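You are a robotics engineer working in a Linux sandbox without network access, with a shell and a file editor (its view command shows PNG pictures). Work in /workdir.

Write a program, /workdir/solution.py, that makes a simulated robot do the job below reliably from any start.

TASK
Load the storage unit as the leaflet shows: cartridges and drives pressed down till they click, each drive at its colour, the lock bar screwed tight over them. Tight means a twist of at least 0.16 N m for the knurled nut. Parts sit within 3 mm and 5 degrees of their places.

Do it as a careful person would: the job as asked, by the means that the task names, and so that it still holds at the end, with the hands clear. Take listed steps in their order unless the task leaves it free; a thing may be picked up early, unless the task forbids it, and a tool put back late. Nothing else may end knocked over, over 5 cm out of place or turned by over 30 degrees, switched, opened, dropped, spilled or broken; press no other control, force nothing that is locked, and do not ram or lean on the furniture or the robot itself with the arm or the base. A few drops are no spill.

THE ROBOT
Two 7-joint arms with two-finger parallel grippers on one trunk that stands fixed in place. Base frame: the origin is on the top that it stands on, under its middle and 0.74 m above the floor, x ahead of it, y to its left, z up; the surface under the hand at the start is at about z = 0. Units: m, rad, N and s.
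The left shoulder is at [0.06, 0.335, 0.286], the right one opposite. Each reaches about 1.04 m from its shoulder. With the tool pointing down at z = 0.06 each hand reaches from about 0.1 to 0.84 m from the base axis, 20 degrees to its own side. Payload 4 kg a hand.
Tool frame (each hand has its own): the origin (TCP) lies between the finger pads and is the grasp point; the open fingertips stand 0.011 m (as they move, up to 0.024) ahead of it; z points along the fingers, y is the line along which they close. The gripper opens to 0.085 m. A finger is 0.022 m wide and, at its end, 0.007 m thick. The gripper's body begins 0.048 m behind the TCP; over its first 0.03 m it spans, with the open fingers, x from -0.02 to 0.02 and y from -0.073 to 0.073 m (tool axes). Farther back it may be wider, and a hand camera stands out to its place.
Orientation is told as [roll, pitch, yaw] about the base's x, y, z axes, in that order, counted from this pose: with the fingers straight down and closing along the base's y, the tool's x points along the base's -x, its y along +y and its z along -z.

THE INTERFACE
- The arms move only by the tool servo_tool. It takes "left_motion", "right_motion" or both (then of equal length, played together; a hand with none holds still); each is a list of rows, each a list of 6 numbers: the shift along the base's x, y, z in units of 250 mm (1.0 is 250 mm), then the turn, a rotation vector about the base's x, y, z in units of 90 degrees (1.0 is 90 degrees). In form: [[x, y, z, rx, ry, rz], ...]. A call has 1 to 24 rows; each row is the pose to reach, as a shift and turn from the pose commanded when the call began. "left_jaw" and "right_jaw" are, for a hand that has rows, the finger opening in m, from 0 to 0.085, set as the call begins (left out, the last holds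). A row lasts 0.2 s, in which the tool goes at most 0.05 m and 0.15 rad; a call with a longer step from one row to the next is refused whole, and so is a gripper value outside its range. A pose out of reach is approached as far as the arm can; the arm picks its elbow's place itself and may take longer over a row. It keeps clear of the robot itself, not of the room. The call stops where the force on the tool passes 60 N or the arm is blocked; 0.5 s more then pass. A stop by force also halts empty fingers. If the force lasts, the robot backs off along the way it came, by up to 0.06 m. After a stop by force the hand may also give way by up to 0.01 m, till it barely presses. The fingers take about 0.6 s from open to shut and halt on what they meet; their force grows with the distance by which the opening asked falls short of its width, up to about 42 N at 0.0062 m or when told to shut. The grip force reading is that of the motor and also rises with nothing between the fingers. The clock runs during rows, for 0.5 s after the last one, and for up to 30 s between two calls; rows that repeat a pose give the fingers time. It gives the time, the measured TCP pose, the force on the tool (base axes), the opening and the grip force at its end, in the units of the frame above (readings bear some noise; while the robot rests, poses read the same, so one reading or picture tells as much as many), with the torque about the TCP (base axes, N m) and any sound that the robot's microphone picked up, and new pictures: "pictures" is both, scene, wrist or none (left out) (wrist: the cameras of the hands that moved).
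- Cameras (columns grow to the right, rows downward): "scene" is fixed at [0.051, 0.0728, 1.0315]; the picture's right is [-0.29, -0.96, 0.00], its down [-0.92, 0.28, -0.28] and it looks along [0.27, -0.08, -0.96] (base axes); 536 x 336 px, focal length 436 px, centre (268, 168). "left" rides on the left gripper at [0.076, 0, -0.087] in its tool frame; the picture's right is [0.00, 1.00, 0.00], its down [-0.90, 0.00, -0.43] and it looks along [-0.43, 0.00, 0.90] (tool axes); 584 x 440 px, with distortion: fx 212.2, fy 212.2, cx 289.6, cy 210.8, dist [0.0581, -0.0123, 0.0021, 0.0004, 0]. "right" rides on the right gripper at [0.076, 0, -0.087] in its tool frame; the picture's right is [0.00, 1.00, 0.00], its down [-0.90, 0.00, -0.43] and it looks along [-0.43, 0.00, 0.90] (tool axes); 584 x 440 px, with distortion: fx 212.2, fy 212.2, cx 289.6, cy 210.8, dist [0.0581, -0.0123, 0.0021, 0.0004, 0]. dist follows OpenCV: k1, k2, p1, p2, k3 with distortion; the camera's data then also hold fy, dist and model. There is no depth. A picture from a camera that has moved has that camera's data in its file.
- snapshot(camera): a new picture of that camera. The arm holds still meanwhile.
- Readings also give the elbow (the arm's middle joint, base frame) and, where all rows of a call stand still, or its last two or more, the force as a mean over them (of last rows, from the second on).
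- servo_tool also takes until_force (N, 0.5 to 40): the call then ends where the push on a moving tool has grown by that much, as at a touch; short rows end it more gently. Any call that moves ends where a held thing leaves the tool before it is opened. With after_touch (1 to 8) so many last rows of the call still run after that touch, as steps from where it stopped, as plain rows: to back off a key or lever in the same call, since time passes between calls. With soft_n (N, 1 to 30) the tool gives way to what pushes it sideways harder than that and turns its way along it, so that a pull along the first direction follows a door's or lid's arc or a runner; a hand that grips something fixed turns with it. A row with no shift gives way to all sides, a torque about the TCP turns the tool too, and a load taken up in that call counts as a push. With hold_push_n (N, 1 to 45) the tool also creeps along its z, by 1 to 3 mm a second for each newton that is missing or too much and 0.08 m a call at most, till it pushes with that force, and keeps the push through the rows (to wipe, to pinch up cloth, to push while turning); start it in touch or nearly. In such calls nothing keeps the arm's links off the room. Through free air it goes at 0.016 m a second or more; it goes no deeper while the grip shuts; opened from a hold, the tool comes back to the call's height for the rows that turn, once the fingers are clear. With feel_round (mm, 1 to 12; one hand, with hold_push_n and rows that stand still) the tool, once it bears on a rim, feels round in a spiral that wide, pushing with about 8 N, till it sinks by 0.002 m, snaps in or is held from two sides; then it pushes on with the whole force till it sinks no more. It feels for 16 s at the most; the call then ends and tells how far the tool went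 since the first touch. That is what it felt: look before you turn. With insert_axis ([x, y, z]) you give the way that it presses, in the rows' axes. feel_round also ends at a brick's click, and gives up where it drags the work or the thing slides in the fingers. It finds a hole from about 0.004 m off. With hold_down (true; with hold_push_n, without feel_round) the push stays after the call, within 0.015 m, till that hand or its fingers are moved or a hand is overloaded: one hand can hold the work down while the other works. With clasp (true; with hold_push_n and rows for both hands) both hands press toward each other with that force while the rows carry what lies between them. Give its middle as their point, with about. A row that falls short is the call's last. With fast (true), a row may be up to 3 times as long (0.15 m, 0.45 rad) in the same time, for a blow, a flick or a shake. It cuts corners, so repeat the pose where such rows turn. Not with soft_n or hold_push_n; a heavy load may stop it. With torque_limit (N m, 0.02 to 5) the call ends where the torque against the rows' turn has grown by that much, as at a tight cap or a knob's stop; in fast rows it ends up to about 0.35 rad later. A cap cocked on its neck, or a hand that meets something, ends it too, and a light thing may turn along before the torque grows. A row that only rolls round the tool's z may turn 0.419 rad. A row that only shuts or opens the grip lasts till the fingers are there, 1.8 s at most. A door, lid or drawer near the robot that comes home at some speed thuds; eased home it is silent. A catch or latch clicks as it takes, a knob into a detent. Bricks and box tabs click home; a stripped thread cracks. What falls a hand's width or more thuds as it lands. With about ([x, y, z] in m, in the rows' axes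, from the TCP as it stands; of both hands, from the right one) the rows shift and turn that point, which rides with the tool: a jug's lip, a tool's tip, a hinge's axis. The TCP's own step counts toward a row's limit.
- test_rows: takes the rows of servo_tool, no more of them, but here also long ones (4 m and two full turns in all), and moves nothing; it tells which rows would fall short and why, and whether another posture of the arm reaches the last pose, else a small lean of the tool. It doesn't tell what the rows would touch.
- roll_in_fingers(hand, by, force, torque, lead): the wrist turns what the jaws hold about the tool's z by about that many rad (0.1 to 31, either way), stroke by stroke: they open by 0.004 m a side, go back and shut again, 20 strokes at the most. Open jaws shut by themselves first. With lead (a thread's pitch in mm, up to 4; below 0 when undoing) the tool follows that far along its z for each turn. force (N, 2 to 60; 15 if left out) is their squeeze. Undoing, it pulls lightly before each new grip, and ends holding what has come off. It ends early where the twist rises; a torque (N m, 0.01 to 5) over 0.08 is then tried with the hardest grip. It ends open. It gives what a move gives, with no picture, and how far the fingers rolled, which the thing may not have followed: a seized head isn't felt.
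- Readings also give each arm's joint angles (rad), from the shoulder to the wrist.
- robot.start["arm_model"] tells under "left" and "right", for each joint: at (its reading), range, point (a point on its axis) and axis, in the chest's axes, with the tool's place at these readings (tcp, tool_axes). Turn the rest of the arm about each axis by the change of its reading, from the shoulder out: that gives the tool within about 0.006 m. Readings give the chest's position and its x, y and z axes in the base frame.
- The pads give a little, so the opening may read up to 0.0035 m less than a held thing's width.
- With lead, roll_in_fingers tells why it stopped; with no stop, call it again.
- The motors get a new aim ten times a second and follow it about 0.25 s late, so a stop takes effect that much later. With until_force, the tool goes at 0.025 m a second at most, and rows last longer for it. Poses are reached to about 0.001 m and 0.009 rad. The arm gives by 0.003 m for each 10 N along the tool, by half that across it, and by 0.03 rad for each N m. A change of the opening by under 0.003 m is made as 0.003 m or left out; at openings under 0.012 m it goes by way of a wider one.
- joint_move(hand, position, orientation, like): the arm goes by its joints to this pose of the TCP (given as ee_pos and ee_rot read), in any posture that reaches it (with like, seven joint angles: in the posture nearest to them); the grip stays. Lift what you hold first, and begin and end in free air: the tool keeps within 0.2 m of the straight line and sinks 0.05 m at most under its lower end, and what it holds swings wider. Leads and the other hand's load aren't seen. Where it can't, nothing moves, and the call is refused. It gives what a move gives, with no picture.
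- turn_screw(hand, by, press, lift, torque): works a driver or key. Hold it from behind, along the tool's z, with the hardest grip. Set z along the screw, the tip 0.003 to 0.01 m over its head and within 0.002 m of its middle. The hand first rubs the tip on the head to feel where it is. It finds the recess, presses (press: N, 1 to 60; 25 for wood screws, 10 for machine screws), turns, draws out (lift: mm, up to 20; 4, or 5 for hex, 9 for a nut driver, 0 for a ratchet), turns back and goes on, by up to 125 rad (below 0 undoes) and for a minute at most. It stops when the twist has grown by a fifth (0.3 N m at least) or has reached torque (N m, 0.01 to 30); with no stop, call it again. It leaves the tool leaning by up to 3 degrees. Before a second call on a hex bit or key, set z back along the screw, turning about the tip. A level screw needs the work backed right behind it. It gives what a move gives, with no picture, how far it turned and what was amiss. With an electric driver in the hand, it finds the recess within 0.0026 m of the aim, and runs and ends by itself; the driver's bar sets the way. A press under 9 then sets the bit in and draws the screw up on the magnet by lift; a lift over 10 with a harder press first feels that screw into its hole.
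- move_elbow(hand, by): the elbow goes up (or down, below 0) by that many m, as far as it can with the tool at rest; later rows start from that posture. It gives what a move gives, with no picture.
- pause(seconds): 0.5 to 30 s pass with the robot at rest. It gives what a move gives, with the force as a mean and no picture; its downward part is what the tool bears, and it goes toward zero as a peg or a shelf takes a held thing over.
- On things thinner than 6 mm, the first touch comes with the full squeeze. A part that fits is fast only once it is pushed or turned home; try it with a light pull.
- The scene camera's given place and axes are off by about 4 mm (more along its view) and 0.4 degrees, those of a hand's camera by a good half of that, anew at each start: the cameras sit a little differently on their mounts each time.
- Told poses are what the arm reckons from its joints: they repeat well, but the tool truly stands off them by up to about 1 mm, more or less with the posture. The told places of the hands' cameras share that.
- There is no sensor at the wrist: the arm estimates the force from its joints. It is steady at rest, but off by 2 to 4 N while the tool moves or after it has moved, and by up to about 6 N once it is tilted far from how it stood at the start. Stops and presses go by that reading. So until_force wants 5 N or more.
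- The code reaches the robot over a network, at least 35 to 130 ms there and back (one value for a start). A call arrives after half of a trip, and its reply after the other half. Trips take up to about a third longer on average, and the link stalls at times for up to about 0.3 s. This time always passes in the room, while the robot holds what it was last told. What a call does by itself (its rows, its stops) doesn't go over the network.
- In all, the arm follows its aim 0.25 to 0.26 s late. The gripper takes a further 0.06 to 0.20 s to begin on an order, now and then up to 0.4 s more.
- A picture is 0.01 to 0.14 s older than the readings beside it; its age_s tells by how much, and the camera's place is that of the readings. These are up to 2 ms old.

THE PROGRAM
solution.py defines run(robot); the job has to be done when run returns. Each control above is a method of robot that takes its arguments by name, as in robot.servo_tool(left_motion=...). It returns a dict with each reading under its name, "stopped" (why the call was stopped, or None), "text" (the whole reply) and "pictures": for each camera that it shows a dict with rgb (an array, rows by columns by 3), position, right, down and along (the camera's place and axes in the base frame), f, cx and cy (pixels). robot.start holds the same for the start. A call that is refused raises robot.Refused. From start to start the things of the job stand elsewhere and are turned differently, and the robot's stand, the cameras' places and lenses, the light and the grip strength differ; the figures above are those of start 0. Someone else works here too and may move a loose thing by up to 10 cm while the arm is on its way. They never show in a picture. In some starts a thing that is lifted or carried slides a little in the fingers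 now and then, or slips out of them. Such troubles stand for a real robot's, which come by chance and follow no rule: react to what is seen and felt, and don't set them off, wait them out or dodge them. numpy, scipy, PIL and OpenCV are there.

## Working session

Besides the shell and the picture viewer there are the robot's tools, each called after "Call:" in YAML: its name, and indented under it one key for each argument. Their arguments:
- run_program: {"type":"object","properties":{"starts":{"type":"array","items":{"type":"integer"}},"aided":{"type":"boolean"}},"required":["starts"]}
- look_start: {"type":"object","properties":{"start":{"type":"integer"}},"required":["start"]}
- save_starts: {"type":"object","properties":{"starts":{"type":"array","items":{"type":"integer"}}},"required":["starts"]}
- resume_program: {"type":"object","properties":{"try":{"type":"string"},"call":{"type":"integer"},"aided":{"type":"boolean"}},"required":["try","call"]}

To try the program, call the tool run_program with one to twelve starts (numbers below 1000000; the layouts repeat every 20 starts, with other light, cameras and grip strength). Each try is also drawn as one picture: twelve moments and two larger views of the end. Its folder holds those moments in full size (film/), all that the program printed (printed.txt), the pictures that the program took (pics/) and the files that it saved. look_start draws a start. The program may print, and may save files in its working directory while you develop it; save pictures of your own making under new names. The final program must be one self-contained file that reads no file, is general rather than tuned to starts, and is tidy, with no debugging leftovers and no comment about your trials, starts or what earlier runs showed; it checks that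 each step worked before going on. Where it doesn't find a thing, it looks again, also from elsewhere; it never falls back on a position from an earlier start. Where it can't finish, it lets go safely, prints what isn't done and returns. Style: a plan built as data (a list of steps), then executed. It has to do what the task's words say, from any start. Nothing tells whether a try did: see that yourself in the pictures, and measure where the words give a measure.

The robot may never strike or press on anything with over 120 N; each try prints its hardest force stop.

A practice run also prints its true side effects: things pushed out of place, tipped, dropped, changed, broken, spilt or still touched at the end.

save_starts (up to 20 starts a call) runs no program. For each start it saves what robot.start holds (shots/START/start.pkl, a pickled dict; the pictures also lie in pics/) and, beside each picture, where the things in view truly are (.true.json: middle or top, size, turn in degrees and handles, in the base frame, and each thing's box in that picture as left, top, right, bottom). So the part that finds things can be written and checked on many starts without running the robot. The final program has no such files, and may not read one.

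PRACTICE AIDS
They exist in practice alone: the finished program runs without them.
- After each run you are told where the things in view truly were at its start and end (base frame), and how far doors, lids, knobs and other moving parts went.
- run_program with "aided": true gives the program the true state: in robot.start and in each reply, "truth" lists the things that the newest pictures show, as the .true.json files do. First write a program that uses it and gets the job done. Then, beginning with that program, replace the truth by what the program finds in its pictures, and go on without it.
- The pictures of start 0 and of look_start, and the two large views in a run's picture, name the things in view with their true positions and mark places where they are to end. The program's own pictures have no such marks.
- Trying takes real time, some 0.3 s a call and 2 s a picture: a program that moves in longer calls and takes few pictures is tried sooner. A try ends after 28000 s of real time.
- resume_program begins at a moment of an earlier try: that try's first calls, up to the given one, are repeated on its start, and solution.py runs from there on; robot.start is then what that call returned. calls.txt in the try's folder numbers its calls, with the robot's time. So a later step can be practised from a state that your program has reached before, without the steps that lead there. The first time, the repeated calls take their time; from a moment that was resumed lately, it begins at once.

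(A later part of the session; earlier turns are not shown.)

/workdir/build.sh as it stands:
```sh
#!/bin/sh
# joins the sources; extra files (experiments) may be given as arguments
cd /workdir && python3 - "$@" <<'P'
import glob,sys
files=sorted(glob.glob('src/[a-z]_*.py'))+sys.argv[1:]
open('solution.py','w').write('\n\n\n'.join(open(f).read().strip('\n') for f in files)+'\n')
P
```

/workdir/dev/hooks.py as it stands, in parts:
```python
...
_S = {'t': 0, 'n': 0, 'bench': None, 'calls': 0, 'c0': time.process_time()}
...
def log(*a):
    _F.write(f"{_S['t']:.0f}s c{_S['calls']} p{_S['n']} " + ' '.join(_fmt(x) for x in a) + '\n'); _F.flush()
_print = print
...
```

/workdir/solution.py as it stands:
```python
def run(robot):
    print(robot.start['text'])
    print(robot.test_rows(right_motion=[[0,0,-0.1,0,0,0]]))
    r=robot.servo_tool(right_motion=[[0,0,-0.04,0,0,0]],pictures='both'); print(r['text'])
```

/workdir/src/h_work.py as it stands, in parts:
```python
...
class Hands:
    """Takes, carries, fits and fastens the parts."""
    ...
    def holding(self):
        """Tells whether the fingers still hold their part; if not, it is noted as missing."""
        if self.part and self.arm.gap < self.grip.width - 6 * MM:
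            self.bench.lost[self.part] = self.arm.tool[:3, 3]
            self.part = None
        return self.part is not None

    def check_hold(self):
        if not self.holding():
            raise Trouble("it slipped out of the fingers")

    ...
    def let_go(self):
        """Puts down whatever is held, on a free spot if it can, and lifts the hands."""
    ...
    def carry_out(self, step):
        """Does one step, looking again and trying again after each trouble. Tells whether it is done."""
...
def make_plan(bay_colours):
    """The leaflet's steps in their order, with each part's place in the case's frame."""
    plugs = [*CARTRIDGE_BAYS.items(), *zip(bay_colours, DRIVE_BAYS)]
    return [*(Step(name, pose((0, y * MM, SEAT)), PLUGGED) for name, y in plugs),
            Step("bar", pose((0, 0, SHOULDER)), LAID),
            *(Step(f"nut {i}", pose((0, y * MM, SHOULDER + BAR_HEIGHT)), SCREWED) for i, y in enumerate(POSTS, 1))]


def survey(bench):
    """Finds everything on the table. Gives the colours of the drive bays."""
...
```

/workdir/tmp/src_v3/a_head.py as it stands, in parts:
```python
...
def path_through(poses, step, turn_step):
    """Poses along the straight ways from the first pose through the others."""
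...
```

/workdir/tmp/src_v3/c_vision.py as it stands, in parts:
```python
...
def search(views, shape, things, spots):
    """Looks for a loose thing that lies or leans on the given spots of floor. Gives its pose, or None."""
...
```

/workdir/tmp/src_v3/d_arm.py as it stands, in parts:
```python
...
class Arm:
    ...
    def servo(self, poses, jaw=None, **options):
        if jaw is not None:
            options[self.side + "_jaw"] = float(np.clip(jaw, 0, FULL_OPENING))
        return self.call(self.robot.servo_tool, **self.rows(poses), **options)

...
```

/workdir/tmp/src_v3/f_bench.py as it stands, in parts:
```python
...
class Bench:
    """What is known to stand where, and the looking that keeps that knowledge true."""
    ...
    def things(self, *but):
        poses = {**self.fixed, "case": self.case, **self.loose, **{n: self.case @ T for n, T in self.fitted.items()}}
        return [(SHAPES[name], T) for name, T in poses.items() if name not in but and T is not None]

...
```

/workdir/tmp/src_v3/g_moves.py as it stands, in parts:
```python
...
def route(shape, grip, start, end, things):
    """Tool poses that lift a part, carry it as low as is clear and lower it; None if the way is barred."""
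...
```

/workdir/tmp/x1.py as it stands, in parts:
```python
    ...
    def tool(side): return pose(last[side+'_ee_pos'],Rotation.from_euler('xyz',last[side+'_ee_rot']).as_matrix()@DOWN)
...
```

View /workdir/tmp/a.png

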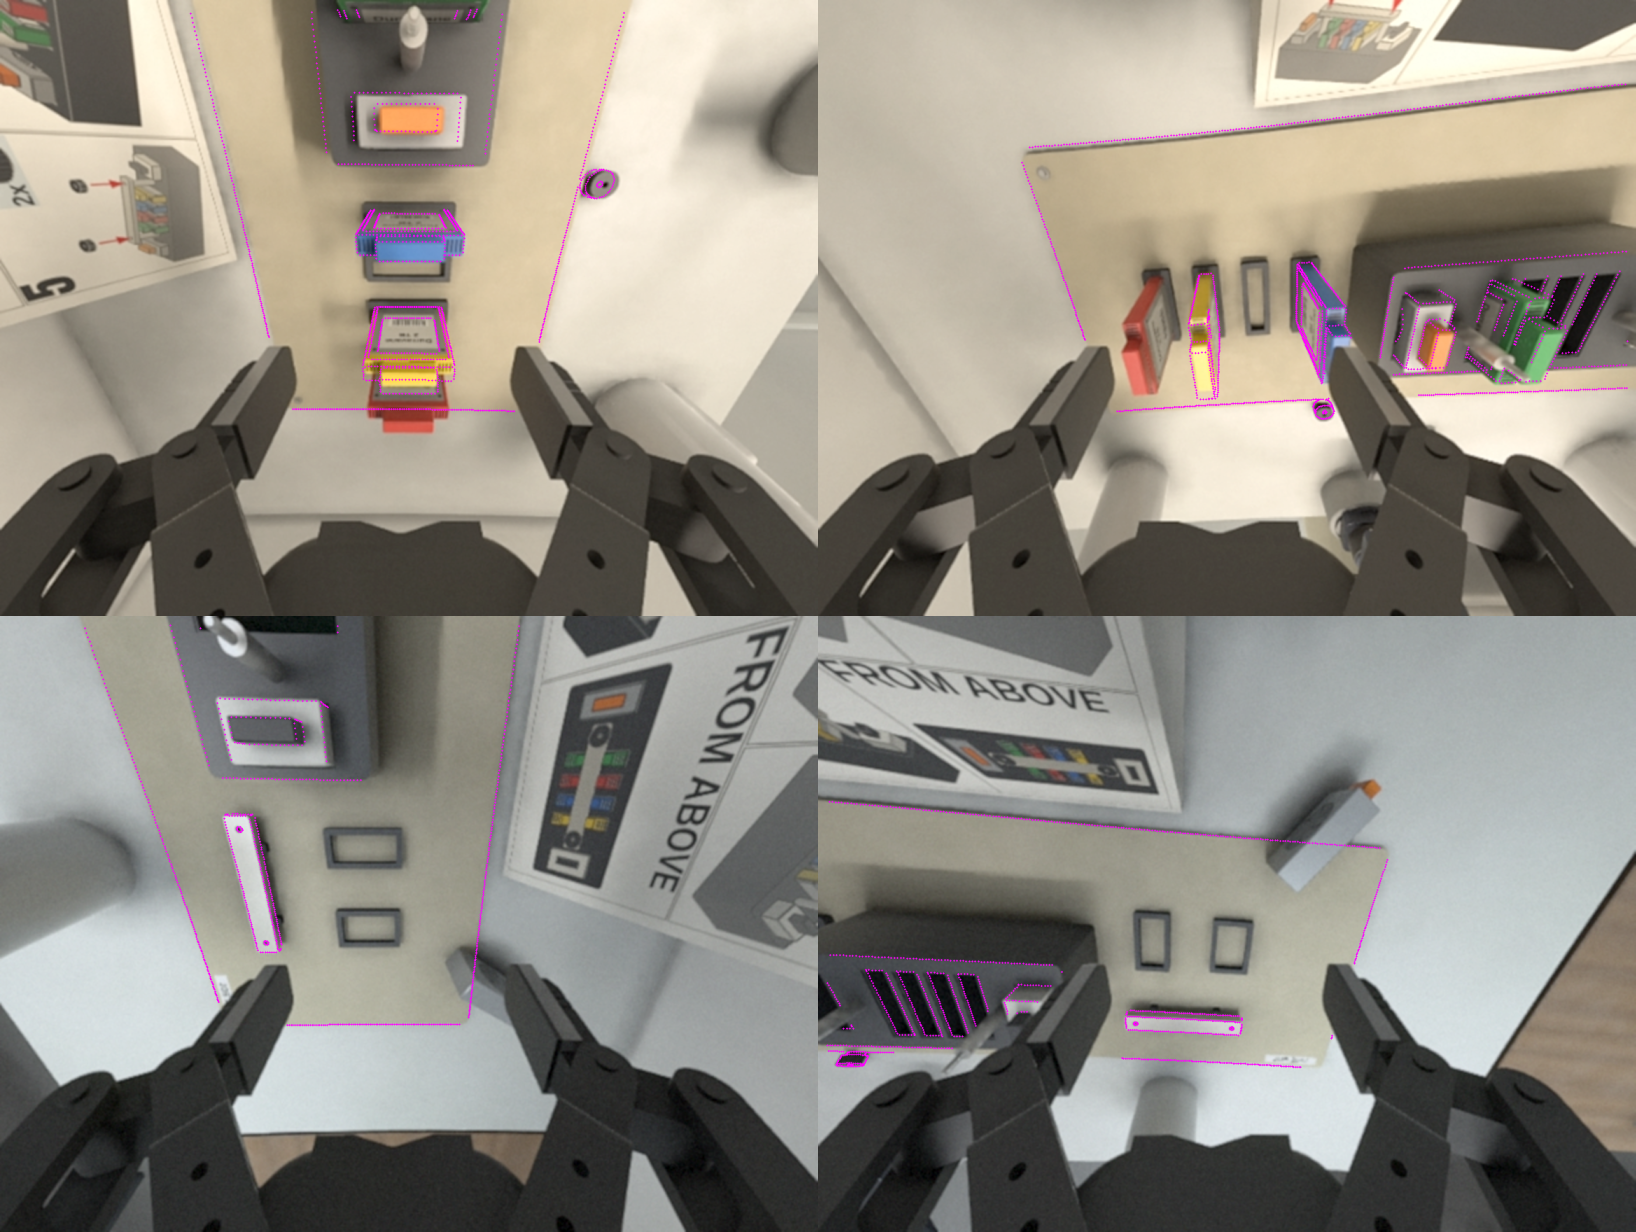

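```bash
cd /workdir && for f in runs/01[1-3]_*/log.txt; do awk -v f=$f '/ move /{mv=$5" "$6" "$7" "$8} / gap /{g=substr($2,2); t=$1+0} /held thing left/{print f, mv, "calls after grip", substr($2,2)-g, "dt", $1-t, "row", $8}' $f; done | cut -c6-150; awk '{t=$1+0} t>=100 && t<=450' runs/013_start74/log.txt | grep -E "search|refresh (red|yellow|blue|green)" | cut -c1-200
```

```text
011_start25/log.txt blue right direct [1 calls after grip 2 dt 3 row 5
011_start28/log.txt nut 1 right direct calls after grip 2 dt 1 row 1
012_start42/log.txt fan right [via [0.457 calls after grip 2 dt 2 row 2
012_start51/log.txt fan right direct [1 calls after grip 3 dt 5 row 6
012_start52/log.txt nut 2 left direct calls after grip 1 dt 1 row 2
013_start65/log.txt power right direct [0 calls after grip 3 dt 4 row 6
013_start66/log.txt fan right [via [0.405 calls after grip 2 dt 3 row 2
013_start66/log.txt fan right direct [1 calls after grip 3 dt 5 row 5
013_start71/log.txt fan right [via [0.423 calls after grip 3 dt 4 row 3
013_start72/log.txt power right [via [0.365 calls after grip 2 dt 3 row 2
013_start72/log.txt power right direct [0 calls after grip 2 dt 3 row 5
013_start72/log.txt red left direct [0 calls after grip 2 dt 3 row 6
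013_start72/log.txt nut 2 left [via calls after grip 6 dt 8 row 2
013_start75/log.txt yellow right direct [1 calls after grip 3 dt 5 row 6
013_start75/log.txt nut 2 right direct calls after grip 3 dt 3 row 2
118s c51 p12 search power [[0.456 -0.331 0.022] 90.0]
118s c51 p12 search fan [[0.359 -0.226 0.058] 0.000]
118s c51 p12 search bar [[0.281 -0.300 0.020] 0.000]
178s c64 p15 search green [[0.355 0.136 0.064] 0.000]
178s c64 p15 search red None
178s c64 p15 search blue [[0.354 0.084 0.064] 0.000]
178s c64 p15 search yellow [[0.355 0.188 0.072] 0.575]
178s c64 p15 refresh green 3 [0.008 -0.007 0.000] 0.000 0.872 0.877 True
178s c64 p15 refresh blue 3 [-0.000 -0.005 0.000] 0.000 0.805 0.687 True
178s c64 p15 refresh yellow 2 [0.097 -0.321 0.506] 0.000 0.643 0.693 True
178s c64 p15 search nut 1 [[0.126 -0.087 0.007] 0.000]
178s c64 p15 search nut 2 [[0.184 0.056 0.007] 0.000]
178s c64 p15 search nut 1 [[0.122 -0.088 0.007] 0.000]
364s c161 p30 refresh green 2 [0.067 0.027 -0.000] 0.000 0.894 0.947 True
364s c161 p30 refresh blue 2 [0.094 -0.110 -0.000] 0.000 0.802 0.786 True
364s c161 p30 refresh yellow 2 [0.081 -0.495 0.000] 0.000 0.625 0.558 True
446s c206 p36 search red None
```

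```bash
cd /workdir && cat > dev/stress.py <<'E'
# dev only: lets parts fall on purpose to exercise the recovery
_RNG = None; _DROPS = {}
class Skip(Exception): pass
def _true(name):
    t = _S['truth']; t = t['things'] if isinstance(t, dict) else t
    return [(x['centre'], x['tilt']) for x in t or [] if name.split()[0] in x['name']]
_bring = Hands.bring_over
def bring_over(self, goal):
    name = self.part
    poses = route(SHAPES[name], self.grip, self.arm.tool, goal @ self.grip.tool, self.bench.things())
    direct = np.linalg.norm((goal - self.bench.case)[:2, 3]) < 0.1
    if poses is None or not direct or _DROPS.get(name, 0) >= 1 or _RNG.random() > P_DROP or _S['t'] > T_LAST:
        return _bring(self, goal)
    _DROPS[name] = _DROPS.get(name, 0) + 1
    path = path_through([self.arm.tool, poses[1], poses[2]], 0.02, 0.07)
    k = int(_RNG.integers(2, len(path) + 1))
    for i in range(0, k, 20): self.arm.servo(path[i:min(k, i + 20)])
    if self.holding():
        self.arm.servo((path[k:k + 3] or [self.arm.tool]), jaw=self.grip.width + 0.004)
        self.arm.servo([self.arm.tool] * 3); self.arm.jaw(max(0, self.grip.width - 0.012))
    log('DROP', name, k, len(path), self.arm.tool[:3, 3])
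    self.check_hold()
    log('STILL HELD')
    return _bring(self, goal)
Hands.bring_over = bring_over
_look_for = Bench.look_for
def look_for(self, name):
    try: return _look_for(self, name)
    except Trouble: raise Skip
Bench.look_for = look_for
SCREWED = SCREWED._replace(fasten=lambda hands, step: None)
P_DROP, T_LAST, T_END = 0.8, 2000, 2500
def run(robot):
    global _RNG
    _RNG = np.random.default_rng(int(robot.start['pictures']['scene']['rgb'].astype(int).sum()))
    warnings.filterwarnings("ignore", "Gimbal lock")
    hands = Hands(Bench(robot)); out = []
    for step in make_plan(survey(hands.bench)):
        if _S['t'] > T_END: break
        try: ok = hands.carry_out(step)
        except Skip: ok = False
        out.append(f"{step.part}{'*' * _DROPS.get(step.part, 0)}:{'ok' if ok else 'FAIL'}")
        log('RESULT', out[-1], _true(step.part))
        if not ok:
            hands.let_go()
            if step.part == 'bar' or np.abs((hands.bench.lost.get(step.part, np.zeros(3)) - hands.bench.case[:3, 3])[1]) < 0.13: break
    _print(' '.join(out))
def print(*a): log('PRINT', *a)
E
./build.sh dev/hooks.py dev/stress.py && python3 -c "import ast;ast.parse(open('solution.py').read())"
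```

```text
(no output)
```

Call:
run_program:
  starts: [100,101,102,103,104,105,106,107,108,109,110,111]
  aided: true

```text
start 100: the program ran to its end; ended at 885 s after 380 calls; force stops 0; side effects: none; picture: runs/015_start100/film.png
truly, at the start (base frame, m): lock bar middle [0.28, -0.25, 0.02], turned -90.0 degrees; green drive caddy middle [0.355, 0.186, 0.064], turned -90.0 degrees; red drive caddy middle [0.355, 0.29, 0.064], turned -90.0 degrees; blue drive caddy middle [0.355, 0.134, 0.064], turned -90.0 degrees; yellow drive caddy middle [0.355, 0.238, 0.064], turned -90.0 degrees; fan cartridge middle [0.45, -0.128, 0.019], turned -77.0 degrees; power cartridge middle [0.458, -0.286, 0.022], turned -54.0 degrees; knurled nut middle [0.214, 0.111, 0.013], turned -146.0 degrees; knurled nut middle [0.156, 0.144, 0.007], turned 47.0 degrees; storage case middle [0.355, -0.03, 0.078], turned -90.0 degrees; storage unit leaflet middle [0.63, -0.03, 0.133], turned -90.0 degrees; beige job board middle [0.355, -0.03, 0.008], turned -90.0 degrees
truly, at the end (base frame, m): lock bar middle [0.28, -0.25, 0.02], turned -90.0 degrees; green drive caddy middle [0.355, 0.186, 0.064], turned -90.0 degrees; red drive caddy middle [0.355, 0.29, 0.064], turned -90.0 degrees; blue drive caddy middle [0.355, 0.134, 0.064], turned -90.0 degrees; yellow drive caddy middle [0.355, 0.238, 0.064], turned -90.0 degrees; fan cartridge middle [0.389, -0.023, 0.138], turned 85.0 degrees; power cartridge middle [0.355, -0.122, 0.068], turned 90.0 degrees; knurled nut middle [0.214, 0.111, 0.013], turned -146.0 degrees; knurled nut middle [0.156, 0.144, 0.007], turned 47.0 degrees
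power*:ok fan*:FAIL

start 101: the program ran to its end; ended at 2376 s after 1350 calls; force stops 0; side effects: store power was dropped, not set down; store red was dropped, not set down; store yellow was dropped, not set down; store fan was dropped, not set down; picture: runs/015_start101/film.png
truly, at the start (base frame, m): lock bar middle [0.28, -0.25, 0.02], turned -90.0 degrees; green drive caddy middle [0.355, 0.186, 0.064], turned -90.0 degrees; red drive caddy middle [0.355, 0.29, 0.064], turned -90.0 degrees; blue drive caddy middle [0.355, 0.134, 0.064], turned -90.0 degrees; yellow drive caddy middle [0.355, 0.238, 0.064], turned -90.0 degrees; fan cartridge middle [0.452, -0.141, 0.019], turned -85.0 degrees; power cartridge middle [0.458, -0.324, 0.022], turned -81.0 degrees; knurled nut middle [0.269, 0.276, 0.013], turned -107.0 degrees; knurled nut middle [0.227, 0.083, 0.013], turned -36.0 degrees; storage case middle [0.355, -0.03, 0.078], turned -90.0 degrees; storage unit leaflet middle [0.63, -0.03, 0.133], turned -90.0 degrees; beige job board middle [0.355, -0.03, 0.008], turned -90.0 degrees
truly, at the end (base frame, m): lock bar middle [0.355, -0.029, 0.138], turned -90.0 degrees; green drive caddy middle [0.355, 0.006, 0.074], turned -90.0 degrees; red drive caddy middle [0.355, -0.018, 0.074], turned -90.0 degrees; blue drive caddy middle [0.355, -0.042, 0.074], turned -90.0 degrees; yellow drive caddy middle [0.476, 0.347, 0.014], turned 78.0 degrees; fan cartridge middle [0.355, 0.062, 0.068], turned 90.0 degrees; power cartridge middle [0.355, -0.122, 0.068], turned 90.0 degrees; knurled nut middle [0.355, -0.09, 0.154], turned -7.0 degrees; knurled nut middle [0.355, 0.03, 0.154], turned -34.0 degrees; storage case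 middle [0.355, -0.03, 0.078], turned -90.0 degrees; beige job board middle [0.355, -0.03, 0.008], turned -90.0 degrees; storage unit leaflet middle [0.63, -0.03, 0.133], turned -90.0 degrees
power*:ok fan*:ok green*:ok red*:ok blue*:ok yellow*:FAIL bar:ok nut 1:ok nut 2:ok

start 102: the program ran to its end; ended at 2415 s after 1376 calls; force stops 0; side effects: none; picture: runs/015_start102/film.png
truly, at the start (base frame, m): lock bar middle [0.28, -0.25, 0.02], turned -90.0 degrees; green drive caddy middle [0.355, 0.186, 0.064], turned -90.0 degrees; red drive caddy middle [0.355, 0.29, 0.064], turned -90.0 degrees; blue drive caddy middle [0.355, 0.134, 0.064], turned -90.0 degrees; yellow drive caddy middle [0.355, 0.238, 0.064], turned -90.0 degrees; fan cartridge middle [0.466, -0.153, 0.019], turned 33.0 degrees; power cartridge middle [0.46, -0.308, 0.022], turned -79.0 degrees; knurled nut middle [0.233, -0.112, 0.013], turned -166.0 degrees; knurled nut middle [0.225, 0.03, 0.013], turned -109.0 degrees; storage case middle [0.355, -0.03, 0.078], turned -90.0 degrees; storage unit leaflet middle [0.63, -0.03, 0.133], turned -90.0 degrees; beige job board middle [0.355, -0.03, 0.008], turned -90.0 degrees
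truly, at the end (base frame, m): lock bar middle [0.355, -0.03, 0.138], turned 90.0 degrees; green drive caddy middle [0.355, 0.006, 0.074], turned -90.0 degrees; red drive caddy middle [0.355, -0.018, 0.074], turned -90.0 degrees; blue drive caddy middle [0.458, -0.41, 0.014], turned 97.0 degrees; yellow drive caddy middle [0.355, -0.066, 0.074], turned -90.0 degrees; fan cartridge middle [0.355, 0.062, 0.068], turned -90.0 degrees; power cartridge middle [0.355, -0.122, 0.068], turned 90.0 degrees; knurled nut middle [0.319, -0.097, 0.093], turned 158.0 degrees; knurled nut middle [0.355, 0.03, 0.154], turned -22.0 degrees
power:ok fan:ok green*:ok red*:ok blue*:FAIL yellow*:ok bar*:ok nut 1*:ok nut 2*:FAIL

start 103: the program ran to its end; ended at 2377 s after 1212 calls; force stops 0; side effects: store green was dropped, not set down; store bar was dropped, not set down; store yellow was dropped, not set down; pressed on wallx+ with the arm or base; picture: runs/015_start103/film.png
truly, at the start (base frame, m): lock bar middle [0.28, -0.2, 0.02], turned -90.0 degrees; green drive caddy middle [0.355, 0.236, 0.064], turned -90.0 degrees; red drive caddy middle [0.355, 0.34, 0.064], turned -90.0 degrees; blue drive caddy middle [0.355, 0.184, 0.064], turned -90.0 degrees; yellow drive caddy middle [0.355, 0.288, 0.064], turned -90.0 degrees; fan cartridge middle [0.39, -0.16, 0.058], turned -90.0 degrees; power cartridge middle [0.334, -0.271, 0.058], turned 24.0 degrees; knurled nut middle [0.287, 0.169, 0.013], turned 155.0 degrees; knurled nut middle [0.284, 0.328, 0.013], turned -171.0 degrees; storage case middle [0.355, 0.02, 0.078], turned -90.0 degrees; beige job board middle [0.355, 0.02, 0.008], turned -90.0 degrees; storage unit leaflet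 middle [0.63, 0.02, 0.133], turned -90.0 degrees
truly, at the end (base frame, m): lock bar middle [0.355, 0.021, 0.138], turned -90.0 degrees; green drive caddy middle [0.348, 0.159, 0.06], turned 90.0 degrees; red drive caddy middle [0.355, 0.032, 0.074], turned -90.0 degrees; blue drive caddy middle [0.355, 0.008, 0.074], turned -90.0 degrees; yellow drive caddy middle [0.442, 0.212, 0.019], turned -180.0 degrees; fan cartridge middle [0.355, 0.112, 0.068], turned -90.0 degrees; power cartridge middle [0.355, -0.072, 0.068], turned 90.0 degrees; knurled nut middle [0.355, 0.08, 0.15], turned -24.0 degrees; knurled nut middle [0.355, -0.04, 0.154], turned -99.0 degrees; storage case middle [0.355, 0.02, 0.078], turned -90.0 degrees; beige job board middle [0.355, 0.02, 0.008], turned -90.0 degrees; storage unit leaflet middle [0.643, 0.02, 0.133], turned -89.0 degrees
power:ok fan*:ok green*:FAIL red*:ok blue*:ok yellow*:FAIL bar*:ok nut 1*:ok nut 2:ok

start 104: the program ran to its end; ended at 1297 s after 649 calls; force stops 0; side effects: none; picture: runs/015_start104/film.png
truly, at the start (base frame, m): lock bar middle [0.28, -0.25, 0.02], turned -90.0 degrees; green drive caddy middle [0.355, 0.186, 0.064], turned -90.0 degrees; red drive caddy middle [0.355, 0.29, 0.064], turned -90.0 degrees; blue drive caddy middle [0.355, 0.134, 0.064], turned -90.0 degrees; yellow drive caddy middle [0.355, 0.238, 0.064], turned -90.0 degrees; fan cartridge middle [0.452, -0.133, 0.019], turned 70.0 degrees; power cartridge middle [0.39, -0.3, 0.058], turned -90.0 degrees; knurled nut middle [0.115, -0.023, 0.007], turned -165.0 degrees; knurled nut middle [0.23, 0.242, 0.013], turned -23.0 degrees; storage case middle [0.355, -0.03, 0.078], turned -90.0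 degrees; storage unit leaflet middle [0.631, -0.008, 0.133], turned -90.0 degrees; beige job board middle [0.355, -0.03, 0.008], turned -90.0 degrees
truly, at the end (base frame, m): lock bar middle [0.28, -0.25, 0.02], turned -90.0 degrees; green drive caddy middle [0.355, 0.006, 0.074], turned -90.0 degrees; red drive caddy middle [0.247, -0.03, 0.014], turned 122.0 degrees; blue drive caddy middle [0.355, 0.134, 0.064], turned -90.0 degrees; yellow drive caddy middle [0.355, 0.238, 0.064], turned -90.0 degrees; fan cartridge middle [0.355, 0.062, 0.068], turned 90.0 degrees; power cartridge middle [0.355, -0.122, 0.068], turned -90.0 degrees; knurled nut middle [0.115, -0.023, 0.007], turned -165.0 degrees; knurled nut middle [0.23, 0.242, 0.013], turned -23.0 degrees; storage case middle [0.355, -0.03, 0.078], turned -90.0 degrees; beige job board middle [0.355, -0.03, 0.008], turned -90.0 degrees; storage unit leaflet middle [0.631, -0.008, 0.133], turned -90.0 degrees
power*:ok fan*:ok green*:ok red*:FAIL

start 105: the program ran to its end; ended at 1001 s after 534 calls; force stops 0; side effects: store red is still touched; picture: runs/015_start105/film.png
truly, at the start (base frame, m): lock bar middle [0.23, -0.3, 0.02], turned -90.0 degrees; green drive caddy middle [0.305, 0.136, 0.064], turned -90.0 degrees; red drive caddy middle [0.305, 0.24, 0.064], turned -90.0 degrees; blue drive caddy middle [0.305, 0.084, 0.064], turned -90.0 degrees; yellow drive caddy middle [0.305, 0.188, 0.064], turned -90.0 degrees; fan cartridge middle [0.398, -0.183, 0.019], turned -78.0 degrees; power cartridge middle [0.411, -0.326, 0.022], turned 78.0 degrees; knurled nut middle [0.135, 0.093, 0.009], turned 116.0 degrees; knurled nut middle [0.182, -0.142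, 0.013], turned 178.0 degrees; storage unit leaflet middle [0.58, -0.08, 0.133], turned -90.0 degrees; storage case middle [0.305, -0.08, 0.078], turned -90.0 degrees; beige job board middle [0.305, -0.08, 0.008], turned -90.0 degrees
truly, at the end (base frame, m): lock bar middle [0.23, -0.3, 0.02], turned -90.0 degrees; green drive caddy middle [0.305, -0.044, 0.074], turned -90.0 degrees; red drive caddy middle [0.024, -0.065, 0.034], turned -80.0 degrees; blue drive caddy middle [0.305, 0.084, 0.064], turned -90.0 degrees; yellow drive caddy middle [0.305, 0.188, 0.064], turned -90.0 degrees; fan cartridge middle [0.305, 0.012, 0.068], turned 90.0 degrees; power cartridge middle [0.305, -0.172, 0.068], turned -90.0 degrees; knurled nut middle [0.135, 0.093, 0.009], turned 116.0 degrees; knurled nut middle [0.182, -0.142, 0.013], turned 178.0 degrees; storage case middle [0.305, -0.08, 0.078], turned -90.0 degrees; beige job board middle [0.305, -0.08, 0.008], turned -90.0 degrees; storage unit leaflet middle [0.58, -0.08, 0.133], turned -90.0 degrees
power:ok fan*:ok green*:ok red*:FAIL

start 106: the program ran to its end; ended at 1762 s after 947 calls; force stops 0; side effects: store green was dropped, not set down; store yellow was dropped, not set down; store red was dropped, not set down; picture: runs/015_start106/film.png
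truly, at the start (base frame, m): lock bar middle [0.23, -0.35, 0.02], turned -90.0 degrees; green drive caddy middle [0.305, 0.086, 0.064], turned -90.0 degrees; red drive caddy middle [0.305, 0.19, 0.064], turned -90.0 degrees; blue drive caddy middle [0.305, 0.034, 0.064], turned -90.0 degrees; yellow drive caddy middle [0.305, 0.138, 0.064], turned -90.0 degrees; fan cartridge middle [0.407, -0.254, 0.019], turned 113.0 degrees; power cartridge middle [0.374, -0.456, 0.022], turned 13.0 degrees; knurled nut middle [0.233, 0.083, 0.013], turned -130.0 degrees; knurled nut middle [0.137, 0.078, 0.01], turned 125.0 degrees; storage unit leaflet middle [0.58, -0.13, 0.133], turned -90.0 degrees; storage case middle [0.305, -0.13, 0.078], turned -90.0 degrees
truly, at the end (base frame, m): lock bar middle [0.305, -0.13, 0.138], turned -90.0 degrees; green drive caddy middle [0.305, -0.094, 0.074], turned -90.0 degrees; red drive caddy middle [0.305, -0.118, 0.074], turned -90.0 degrees; blue drive caddy middle [0.305, -0.142, 0.074], turned -90.0 degrees; yellow drive caddy middle [0.305, -0.166, 0.074], turned -90.0 degrees; fan cartridge middle [0.305, -0.038, 0.068], turned 90.0 degrees; power cartridge middle [0.305, -0.222, 0.068], turned -90.0 degrees; knurled nut middle [0.305, -0.07, 0.154], turned -67.0 degrees; knurled nut middle [0.305, -0.19, 0.154], turned 68.0 degrees; storage case middle [0.305, -0.13, 0.078], turned -90.0 degrees; beige job board middle [0.305, -0.13, 0.008], turned -90.0 degrees; storage unit leaflet middle [0.58, -0.13, 0.133], turned -90.0 degrees
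power*:ok fan*:ok green*:ok red*:ok blue*:ok yellow*:ok bar*:ok nut 1:ok nut 2:ok

start 107: the program ran to its end; ended at 1101 s after 566 calls; force stops 0; side effects: none; picture: runs/015_start107/film.png
truly, at the start (base frame, m): lock bar middle [0.28, -0.25, 0.02], turned -90.0 degrees; green drive caddy middle [0.355, 0.186, 0.064], turned -90.0 degrees; red drive caddy middle [0.355, 0.29, 0.064], turned -90.0 degrees; blue drive caddy middle [0.355, 0.134, 0.064], turned -90.0 degrees; yellow drive caddy middle [0.355, 0.238, 0.064], turned -90.0 degrees; fan cartridge middle [0.453, -0.14, 0.019], turned 71.0 degrees; power cartridge middle [0.39, -0.3, 0.058], turned -90.0 degrees; knurled nut middle [0.226, 0.013, 0.013], turned -54.0 degrees; knurled nut middle [0.15, -0.055, 0.007], turned 36.0 degrees; storage case middle [0.355, -0.03, 0.078], turned -90.0 degrees; storage unit leaflet middle [0.63, -0.03, 0.133], turned -90.0 degrees; beige job board middle [0.355, -0.03, 0.008], turned -90.0 degrees
truly, at the end (base frame, m): lock bar middle [0.28, -0.25, 0.02], turned -90.0 degrees; green drive caddy middle [0.355, 0.006, 0.074], turned -90.0 degrees; red drive caddy middle [0.374, 0.082, 0.144], turned -92.0 degrees; blue drive caddy middle [0.355, 0.134, 0.064], turned -90.0 degrees; yellow drive caddy middle [0.355, 0.238, 0.064], turned -90.0 degrees; fan cartridge middle [0.495, -0.225, 0.037], turned 98.0 degrees; power cartridge middle [0.355, -0.122, 0.068], turned -90.0 degrees; knurled nut middle [0.226, 0.013, 0.013], turned -54.0 degrees; knurled nut middle [0.15, -0.055, 0.007], turned 36.0 degrees; storage case middle [0.355, -0.03, 0.078], turned -90.0 degrees; beige job board middle [0.355, -0.03, 0.008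], turned -90.0 degrees; storage unit leaflet middle [0.633, -0.029, 0.133], turned -89.0 degrees
power*:ok fan*:FAIL green:ok red*:FAIL

start 108: the program ran to its end; ended at 1924 s after 1017 calls; force stops 0; side effects: store red was dropped, not set down; store green was dropped, not set down; store bar was dropped, not set down; store blue was dropped, not set down; picture: runs/015_start108/film.png
truly, at the start (base frame, m): lock bar middle [0.23, -0.35, 0.02], turned -90.0 degrees; green drive caddy middle [0.305, 0.086, 0.064], turned -90.0 degrees; red drive caddy middle [0.305, 0.19, 0.064], turned -90.0 degrees; blue drive caddy middle [0.305, 0.034, 0.064], turned -90.0 degrees; yellow drive caddy middle [0.305, 0.138, 0.064], turned -90.0 degrees; fan cartridge middle [0.399, -0.245, 0.02], turned 49.0 degrees; power cartridge middle [0.394, -0.451, 0.022], turned -141.0 degrees; knurled nut middle [0.189, 0.203, 0.013], turned -95.0 degrees; knurled nut middle [0.172, -0.047, 0.013], turned 106.0 degrees; storage unit leaflet middle [0.58, -0.13, 0.133], turned -90.0 degrees; storage case middle [0.305, -0.13, 0.078], turned -90.0 degrees; beige job board middle [0.305, -0.13, 0.008], turned -90.0 degrees
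truly, at the end (base frame, m): lock bar middle [0.211, -0.218, 0.011], turned -96.0 degrees; green drive caddy middle [0.305, -0.094, 0.074], turned -90.0 degrees; red drive caddy middle [0.304, 0.024, 0.054], turned -90.0 degrees; blue drive caddy middle [0.305, -0.142, 0.074], turned -90.0 degrees; yellow drive caddy middle [0.305, -0.166, 0.074], turned -90.0 degrees; fan cartridge middle [0.305, -0.038, 0.068], turned 90.0 degrees; power cartridge middle [0.305, -0.222, 0.068], turned 90.0 degrees; knurled nut middle [0.189, 0.203, 0.013], turned -96.0 degrees; knurled nut middle [0.172, -0.047, 0.013], turned 106.0 degrees; storage case middle [0.305, -0.13, 0.078], turned -90.0 degrees; beige job board middle [0.305, -0.13, 0.008], turned -90.0 degrees; storage unit leaflet middle [0.58, -0.13, 0.133], turned -90.0 degrees
power:ok fan*:ok green*:ok red*:FAIL blue*:ok yellow:ok bar*:FAIL

start 109: the program ran to its end; ended at 2072 s after 973 calls; force stops 0; side effects: store fan was dropped, not set down; store red was dropped, not set down; store power was dropped, not set down; store green was dropped, not set down; picture: runs/015_start109/film.png
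truly, at the start (base frame, m): lock bar middle [0.28, -0.25, 0.02], turned -90.0 degrees; green drive caddy middle [0.355, 0.186, 0.064], turned -90.0 degrees; red drive caddy middle [0.355, 0.29, 0.064], turned -90.0 degrees; blue drive caddy middle [0.355, 0.134, 0.064], turned -90.0 degrees; yellow drive caddy middle [0.355, 0.238, 0.064], turned -90.0 degrees; fan cartridge middle [0.39, -0.21, 0.058], turned -90.0 degrees; power cartridge middle [0.39, -0.3, 0.058], turned -90.0 degrees; knurled nut middle [0.212, 0.207, 0.013], turned -174.0 degrees; knurled nut middle [0.244, -0.074, 0.013], turned 36.0 degrees; storage case middle [0.355, -0.03, 0.078], turned -90.0 degrees; beige job board middle [0.355, -0.03, 0.008], turned -90.0 degrees; storage unit leaflet middle [0.63, -0.03, 0.133], turned -90.0 degrees
truly, at the end (base frame, m): lock bar middle [0.28, -0.25, 0.02], turned -90.0 degrees; green drive caddy middle [0.355, 0.006, 0.074], turned -90.0 degrees; red drive caddy middle [0.355, 0.142, 0.039], turned -90.0 degrees; blue drive caddy middle [0.355, -0.042, 0.074], turned 90.0 degrees; yellow drive caddy middle [0.492, 0.005, 0.043], turned -91.0 degrees; fan cartridge middle [0.355, 0.062, 0.068], turned -90.0 degrees; power cartridge middle [0.355, -0.122, 0.068], turned -90.0 degrees; knurled nut middle [0.212, 0.207, 0.013], turned -174.0 degrees; knurled nut middle [0.244, -0.074, 0.013], turned 36.0 degrees
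power*:ok fan*:ok green*:ok red*:FAIL blue*:ok yellow*:FAIL

start 110: the program ran to its end; ended at 967 s after 541 calls; force stops 0; side effects: none; picture: runs/015_start110/film.png
truly, at the start (base frame, m): lock bar middle [0.28, -0.25, 0.02], turned -90.0 degrees; green drive caddy middle [0.355, 0.186, 0.064], turned -90.0 degrees; red drive caddy middle [0.355, 0.29, 0.064], turned -90.0 degrees; blue drive caddy middle [0.355, 0.134, 0.064], turned -90.0 degrees; yellow drive caddy middle [0.355, 0.238, 0.064], turned -90.0 degrees; fan cartridge middle [0.461, -0.177, 0.019], turned 94.0 degrees; power cartridge middle [0.39, -0.3, 0.058], turned -90.0 degrees; knurled nut middle [0.231, 0.0, 0.013], turned 133.0 degrees; knurled nut middle [0.212, -0.062, 0.013], turned 63.0 degrees; storage case middle [0.355, -0.03, 0.078], turned -90.0 degrees; storage unit leaflet middle [0.631, -0.058, 0.133], turned -90.0 degrees; beige job board middle [0.355, -0.03, 0.008], turned -90.0 degrees
truly, at the end (base frame, m): lock bar middle [0.28, -0.25, 0.02], turned -90.0 degrees; green drive caddy middle [0.355, 0.006, 0.074], turned -90.0 degrees; red drive caddy middle [0.355, 0.133, 0.18], turned -86.0 degrees; blue drive caddy middle [0.355, 0.134, 0.064], turned -90.0 degrees; yellow drive caddy middle [0.354, 0.238, 0.064], turned -89.0 degrees; fan cartridge middle [0.355, 0.062, 0.068], turned 90.0 degrees; power cartridge middle [0.355, -0.122, 0.068], turned -90.0 degrees; knurled nut middle [0.231, 0.0, 0.013], turned 133.0 degrees; knurled nut middle [0.212, -0.062, 0.013], turned 63.0 degrees; storage case middle [0.355, -0.03, 0.078], turned -90.0 degrees; beige job board middle [0.355, -0.03, 0.008], turned -90.0 degrees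; storage unit leaflet middle [0.631, -0.058, 0.133], turned -90.0 degrees
power:ok fan*:ok green*:ok red*:FAIL

start 111: the program ran to its end; ended at 1769 s after 921 calls; force stops 0; side effects: store bar was dropped, not set down; store red was dropped, not set down; store yellow was dropped, not set down; store blue was dropped, not set down; store fan was dropped, not set down; picture: runs/015_start111/film.png
truly, at the start (base frame, m): lock bar middle [0.23, -0.3, 0.02], turned -90.0 degrees; green drive caddy middle [0.305, 0.136, 0.064], turned -90.0 degrees; red drive caddy middle [0.305, 0.24, 0.064], turned -90.0 degrees; blue drive caddy middle [0.305, 0.084, 0.064], turned -90.0 degrees; yellow drive caddy middle [0.305, 0.188, 0.064], turned -90.0 degrees; fan cartridge middle [0.414, -0.164, 0.019], turned 12.0 degrees; power cartridge middle [0.34, -0.35, 0.058], turned -90.0 degrees; knurled nut middle [0.133, -0.089, 0.007], turned -177.0 degrees; knurled nut middle [0.2, -0.001, 0.013], turned -38.0 degrees; storage unit leaflet middle [0.58, -0.08, 0.133], turned -90.0 degrees; storage case middle [0.305, -0.08, 0.078], turned -90.0 degrees; beige job board middle [0.305, -0.08, 0.008], turned -90.0 degrees
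truly, at the end (base frame, m): lock bar middle [0.305, -0.08, 0.138], turned -90.0 degrees; green drive caddy middle [0.305, -0.044, 0.074], turned -90.0 degrees; red drive caddy middle [0.305, -0.068, 0.074], turned -90.0 degrees; blue drive caddy middle [0.305, -0.092, 0.074], turned -90.0 degrees; yellow drive caddy middle [0.305, -0.116, 0.074], turned -90.0 degrees; fan cartridge middle [0.305, 0.012, 0.068], turned 90.0 degrees; power cartridge middle [0.305, -0.172, 0.068], turned -90.0 degrees; knurled nut middle [0.305, -0.02, 0.154], turned -173.0 degrees; knurled nut middle [0.228, -0.241, 0.017], turned 97.0 degrees; storage case middle [0.305, -0.08, 0.078], turned -90.0 degrees; beige job board middle [0.305, -0.08, 0.008], turned -90.0 degrees; storage unit leaflet middle [0.58, -0.08, 0.133], turned -90.0 degrees
power*:ok fan*:ok green:ok red*:ok blue*:ok yellow*:ok bar*:ok nut 1*:ok nut 2*:FAIL
```

```bash
cd /workdir && cat > dev/story.py <<'E'
import sys,glob,re
# prints what happened between a drop and its result; args: run-glob [all]
for f in sorted(glob.glob(f'/workdir/runs/{sys.argv[1]}*/log.txt')):
    buf=[]
    for l in open(f):
        l=l.rstrip()
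        if re.search(r' (DROP|PRINT|search|move|STOP|RESULT|TEST|refused|STILL|nudge|push)',l): buf.append(l)
        if ' RESULT' in l:
            if 'FAIL' in l or len(sys.argv)>2:
                print('==',f.split('/')[-2]); last=None; k=0
                i=next((i for i,b in enumerate(buf) if 'DROP' in b),0)
                for b in buf[i:]:
                    key=re.sub(r'^\d+s c\d+ p\d+ ','',b)
                    if key==last: k+=1; continue
                    if k: print(f'   (x{k+1})'); k=0
                    last=key; print(re.sub(r' c\d+','',b)[:150])
            buf=[]
E
python3 dev/story.py 015_start10[0-3]
```

```text
== 015_start100
430s p36 DROP fan 30 35 [0.364 0.023 0.278]
430s p36 PRINT fan: it slipped out of the fingers
487s p42 search fan None
   (x9)
872s p65 RESULT fan*:FAIL [[[0.389 -0.023 0.138] 0]]
== 015_start101
1392s p114 DROP yellow 9 25 [0.354 0.181 0.276]
1392s p114 PRINT yellow: it slipped out of the fingers
1453s p120 search yellow None
   (x2)
1535s p126 search yellow [[0.265 0.238 0.023] 94.1]
1560s p126 move yellow left [via [0.475 0.407 0.013] 90.0] [0 105] 2.0 0.085 [0.000 14.2 54.2] lift 0.072
1589s p129 move yellow left [via [0.475 0.407 0.013] 90.0] [0 90] 2.1 0.085 [0.000 10.9 58.0] lift 0.059
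   (x3)
1663s p138 PRINT yellow: it doesn't stay upright
1706s p141 move yellow left [via [0.475 0.407 0.013] 90.0] [0 90] 2.1 0.085 [0.000 10.9 58.0] lift 0.059
   (x4)
1804s p153 PRINT yellow: it doesn't stay upright
1847s p156 move yellow left [via [0.475 0.407 0.013] 90.0] [0 90] 2.1 0.085 [0.000 10.9 58.0] lift 0.059
   (x4)
1944s p168 PRINT yellow: it doesn't stay upright
1987s p171 move yellow left [via [0.475 0.407 0.013] 90.0] [0 90] 2.1 0.085 [0.000 10.9 58.0] lift 0.059
   (x4)
2087s p183 PRINT yellow: it doesn't stay upright
2130s p186 move yellow left [via [0.475 0.407 0.013] 90.0] [0 90] 2.1 0.085 [0.000 10.9 58.0] lift 0.059
   (x4)
2228s p198 PRINT yellow: it doesn't stay upright
2228s p198 RESULT yellow*:FAIL [[[0.476 0.347 0.014] 90]]
== 015_start102
850s p76 DROP blue 13 18 [0.355 -0.003 0.277]
850s p76 PRINT blue: it slipped out of the fingers
906s p82 search blue [[0.449 -0.071 0.053] 136.7]
927s p82 move blue right [via [0.457 -0.468 0.013] 90.0] [0 135] 1.9 0.085 [0.000 14.1 51.6] lift 0.117
960s p85 move blue right [via [0.457 -0.468 0.013] 90.0] [0 90] 2.1 0.085 [0.000 10.9 58.0] lift 0.059
   (x3)
1027s p94 PRINT blue: it doesn't stay upright
1061s p97 move blue right [via [0.457 -0.468 0.013] 90.0] [0 90] 2.1 0.085 [0.000 10.9 58.0] lift 0.059
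   (x4)
1143s p108 STOP stopped in row 2 (right hand): the held thing left the tool; the commanded pose is now the measured one
1143s p108 PRINT blue: it slipped out of the fingers
1200s p114 search blue [[0.458 -0.409 0.014] 90.0]
1211s p114 move blue right [via [0.457 -0.468 0.013] 90.0] [0 90] 2.1 0.085 [0.000 10.9 58.0] lift 0.059
   (x4)
1300s p126 PRINT blue: it doesn't stay upright
1334s p129 move blue right [via [0.457 -0.468 0.013] 90.0] [0 90] 2.1 0.085 [0.000 10.9 58.0] lift 0.059
   (x4)
1426s p141 PRINT blue: it doesn't stay upright
1461s p144 move blue right [via [0.457 -0.468 0.013] 90.0] [0 90] 2.1 0.085 [0.000 10.9 58.0] lift 0.059
   (x3)
1518s p152 STOP stopped in row 1 (right hand): the held thing left the tool; the commanded pose is now the measured one
1518s p152 PRINT blue: it slipped out of the fingers
1518s p152 RESULT blue*:FAIL [[[0.458 -0.410 0.014] 90]]
== 015_start102
1981s p192 DROP nut 2 16 20 [0.344 -0.092 0.205]
1981s p192 PRINT nut 2: it slipped out of the fingers
2034s p198 search nut 2 None
   (x9)
2399s p221 RESULT nut 2*:FAIL [[[0.319 -0.097 0.093] 0] [[0.355 0.030 0.154] 0]]
== 015_start103
589s p47 DROP green 9 19 [0.354 0.197 0.277]
589s p47 PRINT green: it slipped out of the fingers
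642s p53 search green None
   (x9)
948s p76 RESULT green*:FAIL [[[0.358 0.195 0.064] 17]]
== 015_start103
1432s p119 DROP yellow 23 25 [0.355 -0.014 0.277]
1432s p119 PRINT yellow: it slipped out of the fingers
1489s p125 search yellow [[0.467 0.010 0.043] 90.0]
1524s p125 move yellow left [via [0.475 0.460 0.043] 90.0] [3 90] 2.2 0.029 [-2.2 0.000 58.0] lift 0.155
1542s p127 STOP stopped in row 17 (left hand): the held thing left the tool; the commanded pose is now the measured one
1542s p127 PRINT yellow: it slipped out of the fingers
1600s p133 search yellow [[0.474 0.353 0.043] 90.0]
1616s p133 move yellow left [via [0.475 0.162 0.006] 0.000] [2 -60] 2.1 0.029 [-13.7 0.000 62.2] lift 0.118
1634s p135 STOP stopped in row 17 (left hand): the arm was blocked (upper arm on something outside); the commanded pose is now the measured one
1634s p135 PRINT yellow: the left hand was stopped on its way
1634s p135 TEST left hand would fall short: row 3, 4 (row 3: joint 4 at its end (1 is at the shoulder); short by 0.163 m and 2.269 rad; another postur
1634s p135 TEST left hand would fall short: row 3, 4 (row 3: joint 4 at its end (1 is at the shoulder); short by 0.158 m and 1.763 rad; another postur
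1637s p135 STOP stopped in row 3 (left hand): the arm was blocked (upper arm on something outside); the commanded pose is now the measured one
1638s p135 STOP stopped in row 2 (left hand): the arm was blocked (upper arm on something outside); the commanded pose is now the measured one
1700s p141 search yellow [[0.442 0.214 0.019] 86.4]
1721s p141 move yellow left [via [0.475 0.402 0.006] 0.000] [1 -60] 2.0 0.085 [0.000 12.7 61.3] lift 0.117
1729s p143 PRINT yellow: the fingers met something
1767s p146 move yellow left [via [0.475 0.402 0.006] 0.000] [1 -60] 2.0 0.085 [0.000 12.7 61.3] lift 0.117
1776s p148 PRINT yellow: the fingers met something
1813s p151 move yellow left [via [0.475 0.402 0.006] 0.000] [1 -60] 2.0 0.085 [0.000 12.7 61.3] lift 0.117
1822s p153 PRINT yellow: the fingers met something
1822s p153 RESULT yellow*:FAIL [[[0.442 0.212 0.019] 87]]
```

```bash
cd /workdir && python3 dev/story.py 015_start10[4-9]; python3 dev/story.py 015_start11
```

```text
== 015_start104
723s p61 DROP red 22 26 [0.355 0.001 0.277]
723s p61 PRINT red: it slipped out of the fingers
785s p67 search red [[0.242 -0.014 0.014] 90.0]
809s p67 move red left [via [0.235 -0.031 0.013] 90.0] [4 75] 1.2 0.052 [0.000 21.1 119.6] lift 0.100
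   (x4)
910s p78 PRINT red: the fingers didn't close on it
960s p81 move red left [via [0.235 -0.031 0.013] 90.0] [4 75] 1.2 0.052 [0.000 21.1 119.6] lift 0.100
964s p83 search red [[0.247 -0.029 0.014] 90.0]
964s p83 PRINT red: there is no way to take it as it lies
1029s p89 search red [[0.247 -0.029 0.014] 90.0]
1029s p89 PRINT red: there is no way to take it as it lies
1104s p95 search red None
   (x3)
1216s p103 search red [[0.248 -0.029 0.014] 90.0]
1216s p103 PRINT red: there is no way to take it as it lies
1278s p109 search red [[0.246 -0.029 0.014] 90.0]
1278s p109 PRINT red: there is no way to take it as it lies
1278s p109 RESULT red*:FAIL [[[0.247 -0.030 0.014] 90]]
== 015_start105
783s p64 DROP red 20 25 [0.305 -0.029 0.277]
783s p64 PRINT red: it slipped out of the fingers
829s p68 PRINT red: it hasn't gone home
   (x5)
1000s p84 RESULT red*:FAIL [[[0.024 -0.065 0.034] 90]]
== 015_start107
419s p38 DROP fan 18 34 [0.406 -0.185 0.277]
419s p38 PRINT fan: it slipped out of the fingers
472s p44 search fan None
   (x9)
801s p67 RESULT fan*:FAIL [[[0.495 -0.225 0.037] 90]]
== 015_start107
888s p74 DROP red 20 26 [0.356 0.039 0.277]
888s p74 PRINT red: it slipped out of the fingers
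932s p78 PRINT red: it hasn't gone home
   (x5)
1099s p94 RESULT red*:FAIL [[[0.374 0.082 0.144] 0]]
== 015_start108
830s p79 DROP red 15 25 [0.305 0.017 0.276]
830s p79 PRINT red: it slipped out of the fingers
869s p83 PRINT red: it hasn't gone home
   (x5)
1036s p99 RESULT red*:FAIL [[[0.305 0.047 0.068] 22]]
== 015_start108
1606s p146 DROP bar 16 21 [0.293 -0.175 0.204]
1606s p146 PRINT bar: it slipped out of the fingers
1661s p152 search bar [[0.211 -0.218 0.011] 0.000]
1661s p152 PRINT bar: there is no way to take it as it lies
1724s p158 search bar [[0.211 -0.218 0.011] 0.000]
1724s p158 PRINT bar: there is no way to take it as it lies
1788s p164 search bar [[0.211 -0.218 0.011] 0.000]
1788s p164 PRINT bar: there is no way to take it as it lies
1851s p170 search bar [[0.211 -0.218 0.011] 0.000]
1851s p170 PRINT bar: there is no way to take it as it lies
1915s p176 search bar [[0.211 -0.218 0.011] 0.000]
1915s p176 PRINT bar: there is no way to take it as it lies
1915s p176 RESULT bar*:FAIL [[[0.211 -0.218 0.011] 180]]
== 015_start109
714s p59 DROP red 15 26 [0.355 0.136 0.277]
714s p59 PRINT red: it slipped out of the fingers
759s p63 PRINT red: it hasn't gone home
   (x5)
936s p79 RESULT red*:FAIL [[[0.354 0.158 0.061] 32]]
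== 015_start109
1660s p139 DROP yellow 21 25 [0.354 -0.048 0.277]
1660s p139 PRINT yellow: it slipped out of the fingers
1718s p145 search yellow None
   (x9)
2062s p168 RESULT yellow*:FAIL [[[0.492 0.005 0.043] 90]]
== 015_start110
752s p63 DROP red 18 26 [0.355 0.079 0.277]
752s p63 PRINT red: it slipped out of the fingers
797s p67 PRINT red: it hasn't gone home
   (x5)
966s p83 RESULT red*:FAIL [[[0.355 0.133 0.180] 0]]
== 015_start111
1363s p117 DROP nut 2 28 31 [0.305 -0.139 0.205]
1363s p117 PRINT nut 2: it slipped out of the fingers
1416s p123 search nut 2 [[0.227 -0.239 0.018] 90.0]
1444s p123 move nut 2 right [via [0.343 -0.465 0.018] 90.0] [14 105] 1.4 0.038 [-6.5 24.3 7.5] lift 0.123
1455s p125 STOP stopped in row 2 (right hand): the held thing left the tool; the commanded pose is now the measured one
1455s p125 PRINT nut 2: it slipped out of the fingers
1508s p131 search nut 2 [[0.228 -0.243 0.018] 90.0]
1536s p131 move nut 2 right [via [0.343 -0.465 0.018] 90.0] [14 105] 1.4 0.038 [-6.5 24.3 7.5] lift 0.123
1548s p133 STOP stopped in row 2 (right hand): the held thing left the tool; the commanded pose is now the measured one
1548s p133 PRINT nut 2: it slipped out of the fingers
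1601s p139 search nut 2 [[0.228 -0.241 0.018] 90.0]
1601s p139 PRINT nut 2: there is no way to take it as it lies
1673s p145 search nut 2 [[0.228 -0.241 0.018] 90.0]
1673s p145 PRINT nut 2: there is no way to take it as it lies
1752s p151 search nut 2 [[0.228 -0.241 0.018] 90.0]
1752s p151 PRINT nut 2: there is no way to take it as it lies
1752s p151 RESULT nut 2*:FAIL [[[0.305 -0.020 0.154] 0] [[0.228 -0.241 0.017] 90]]
```

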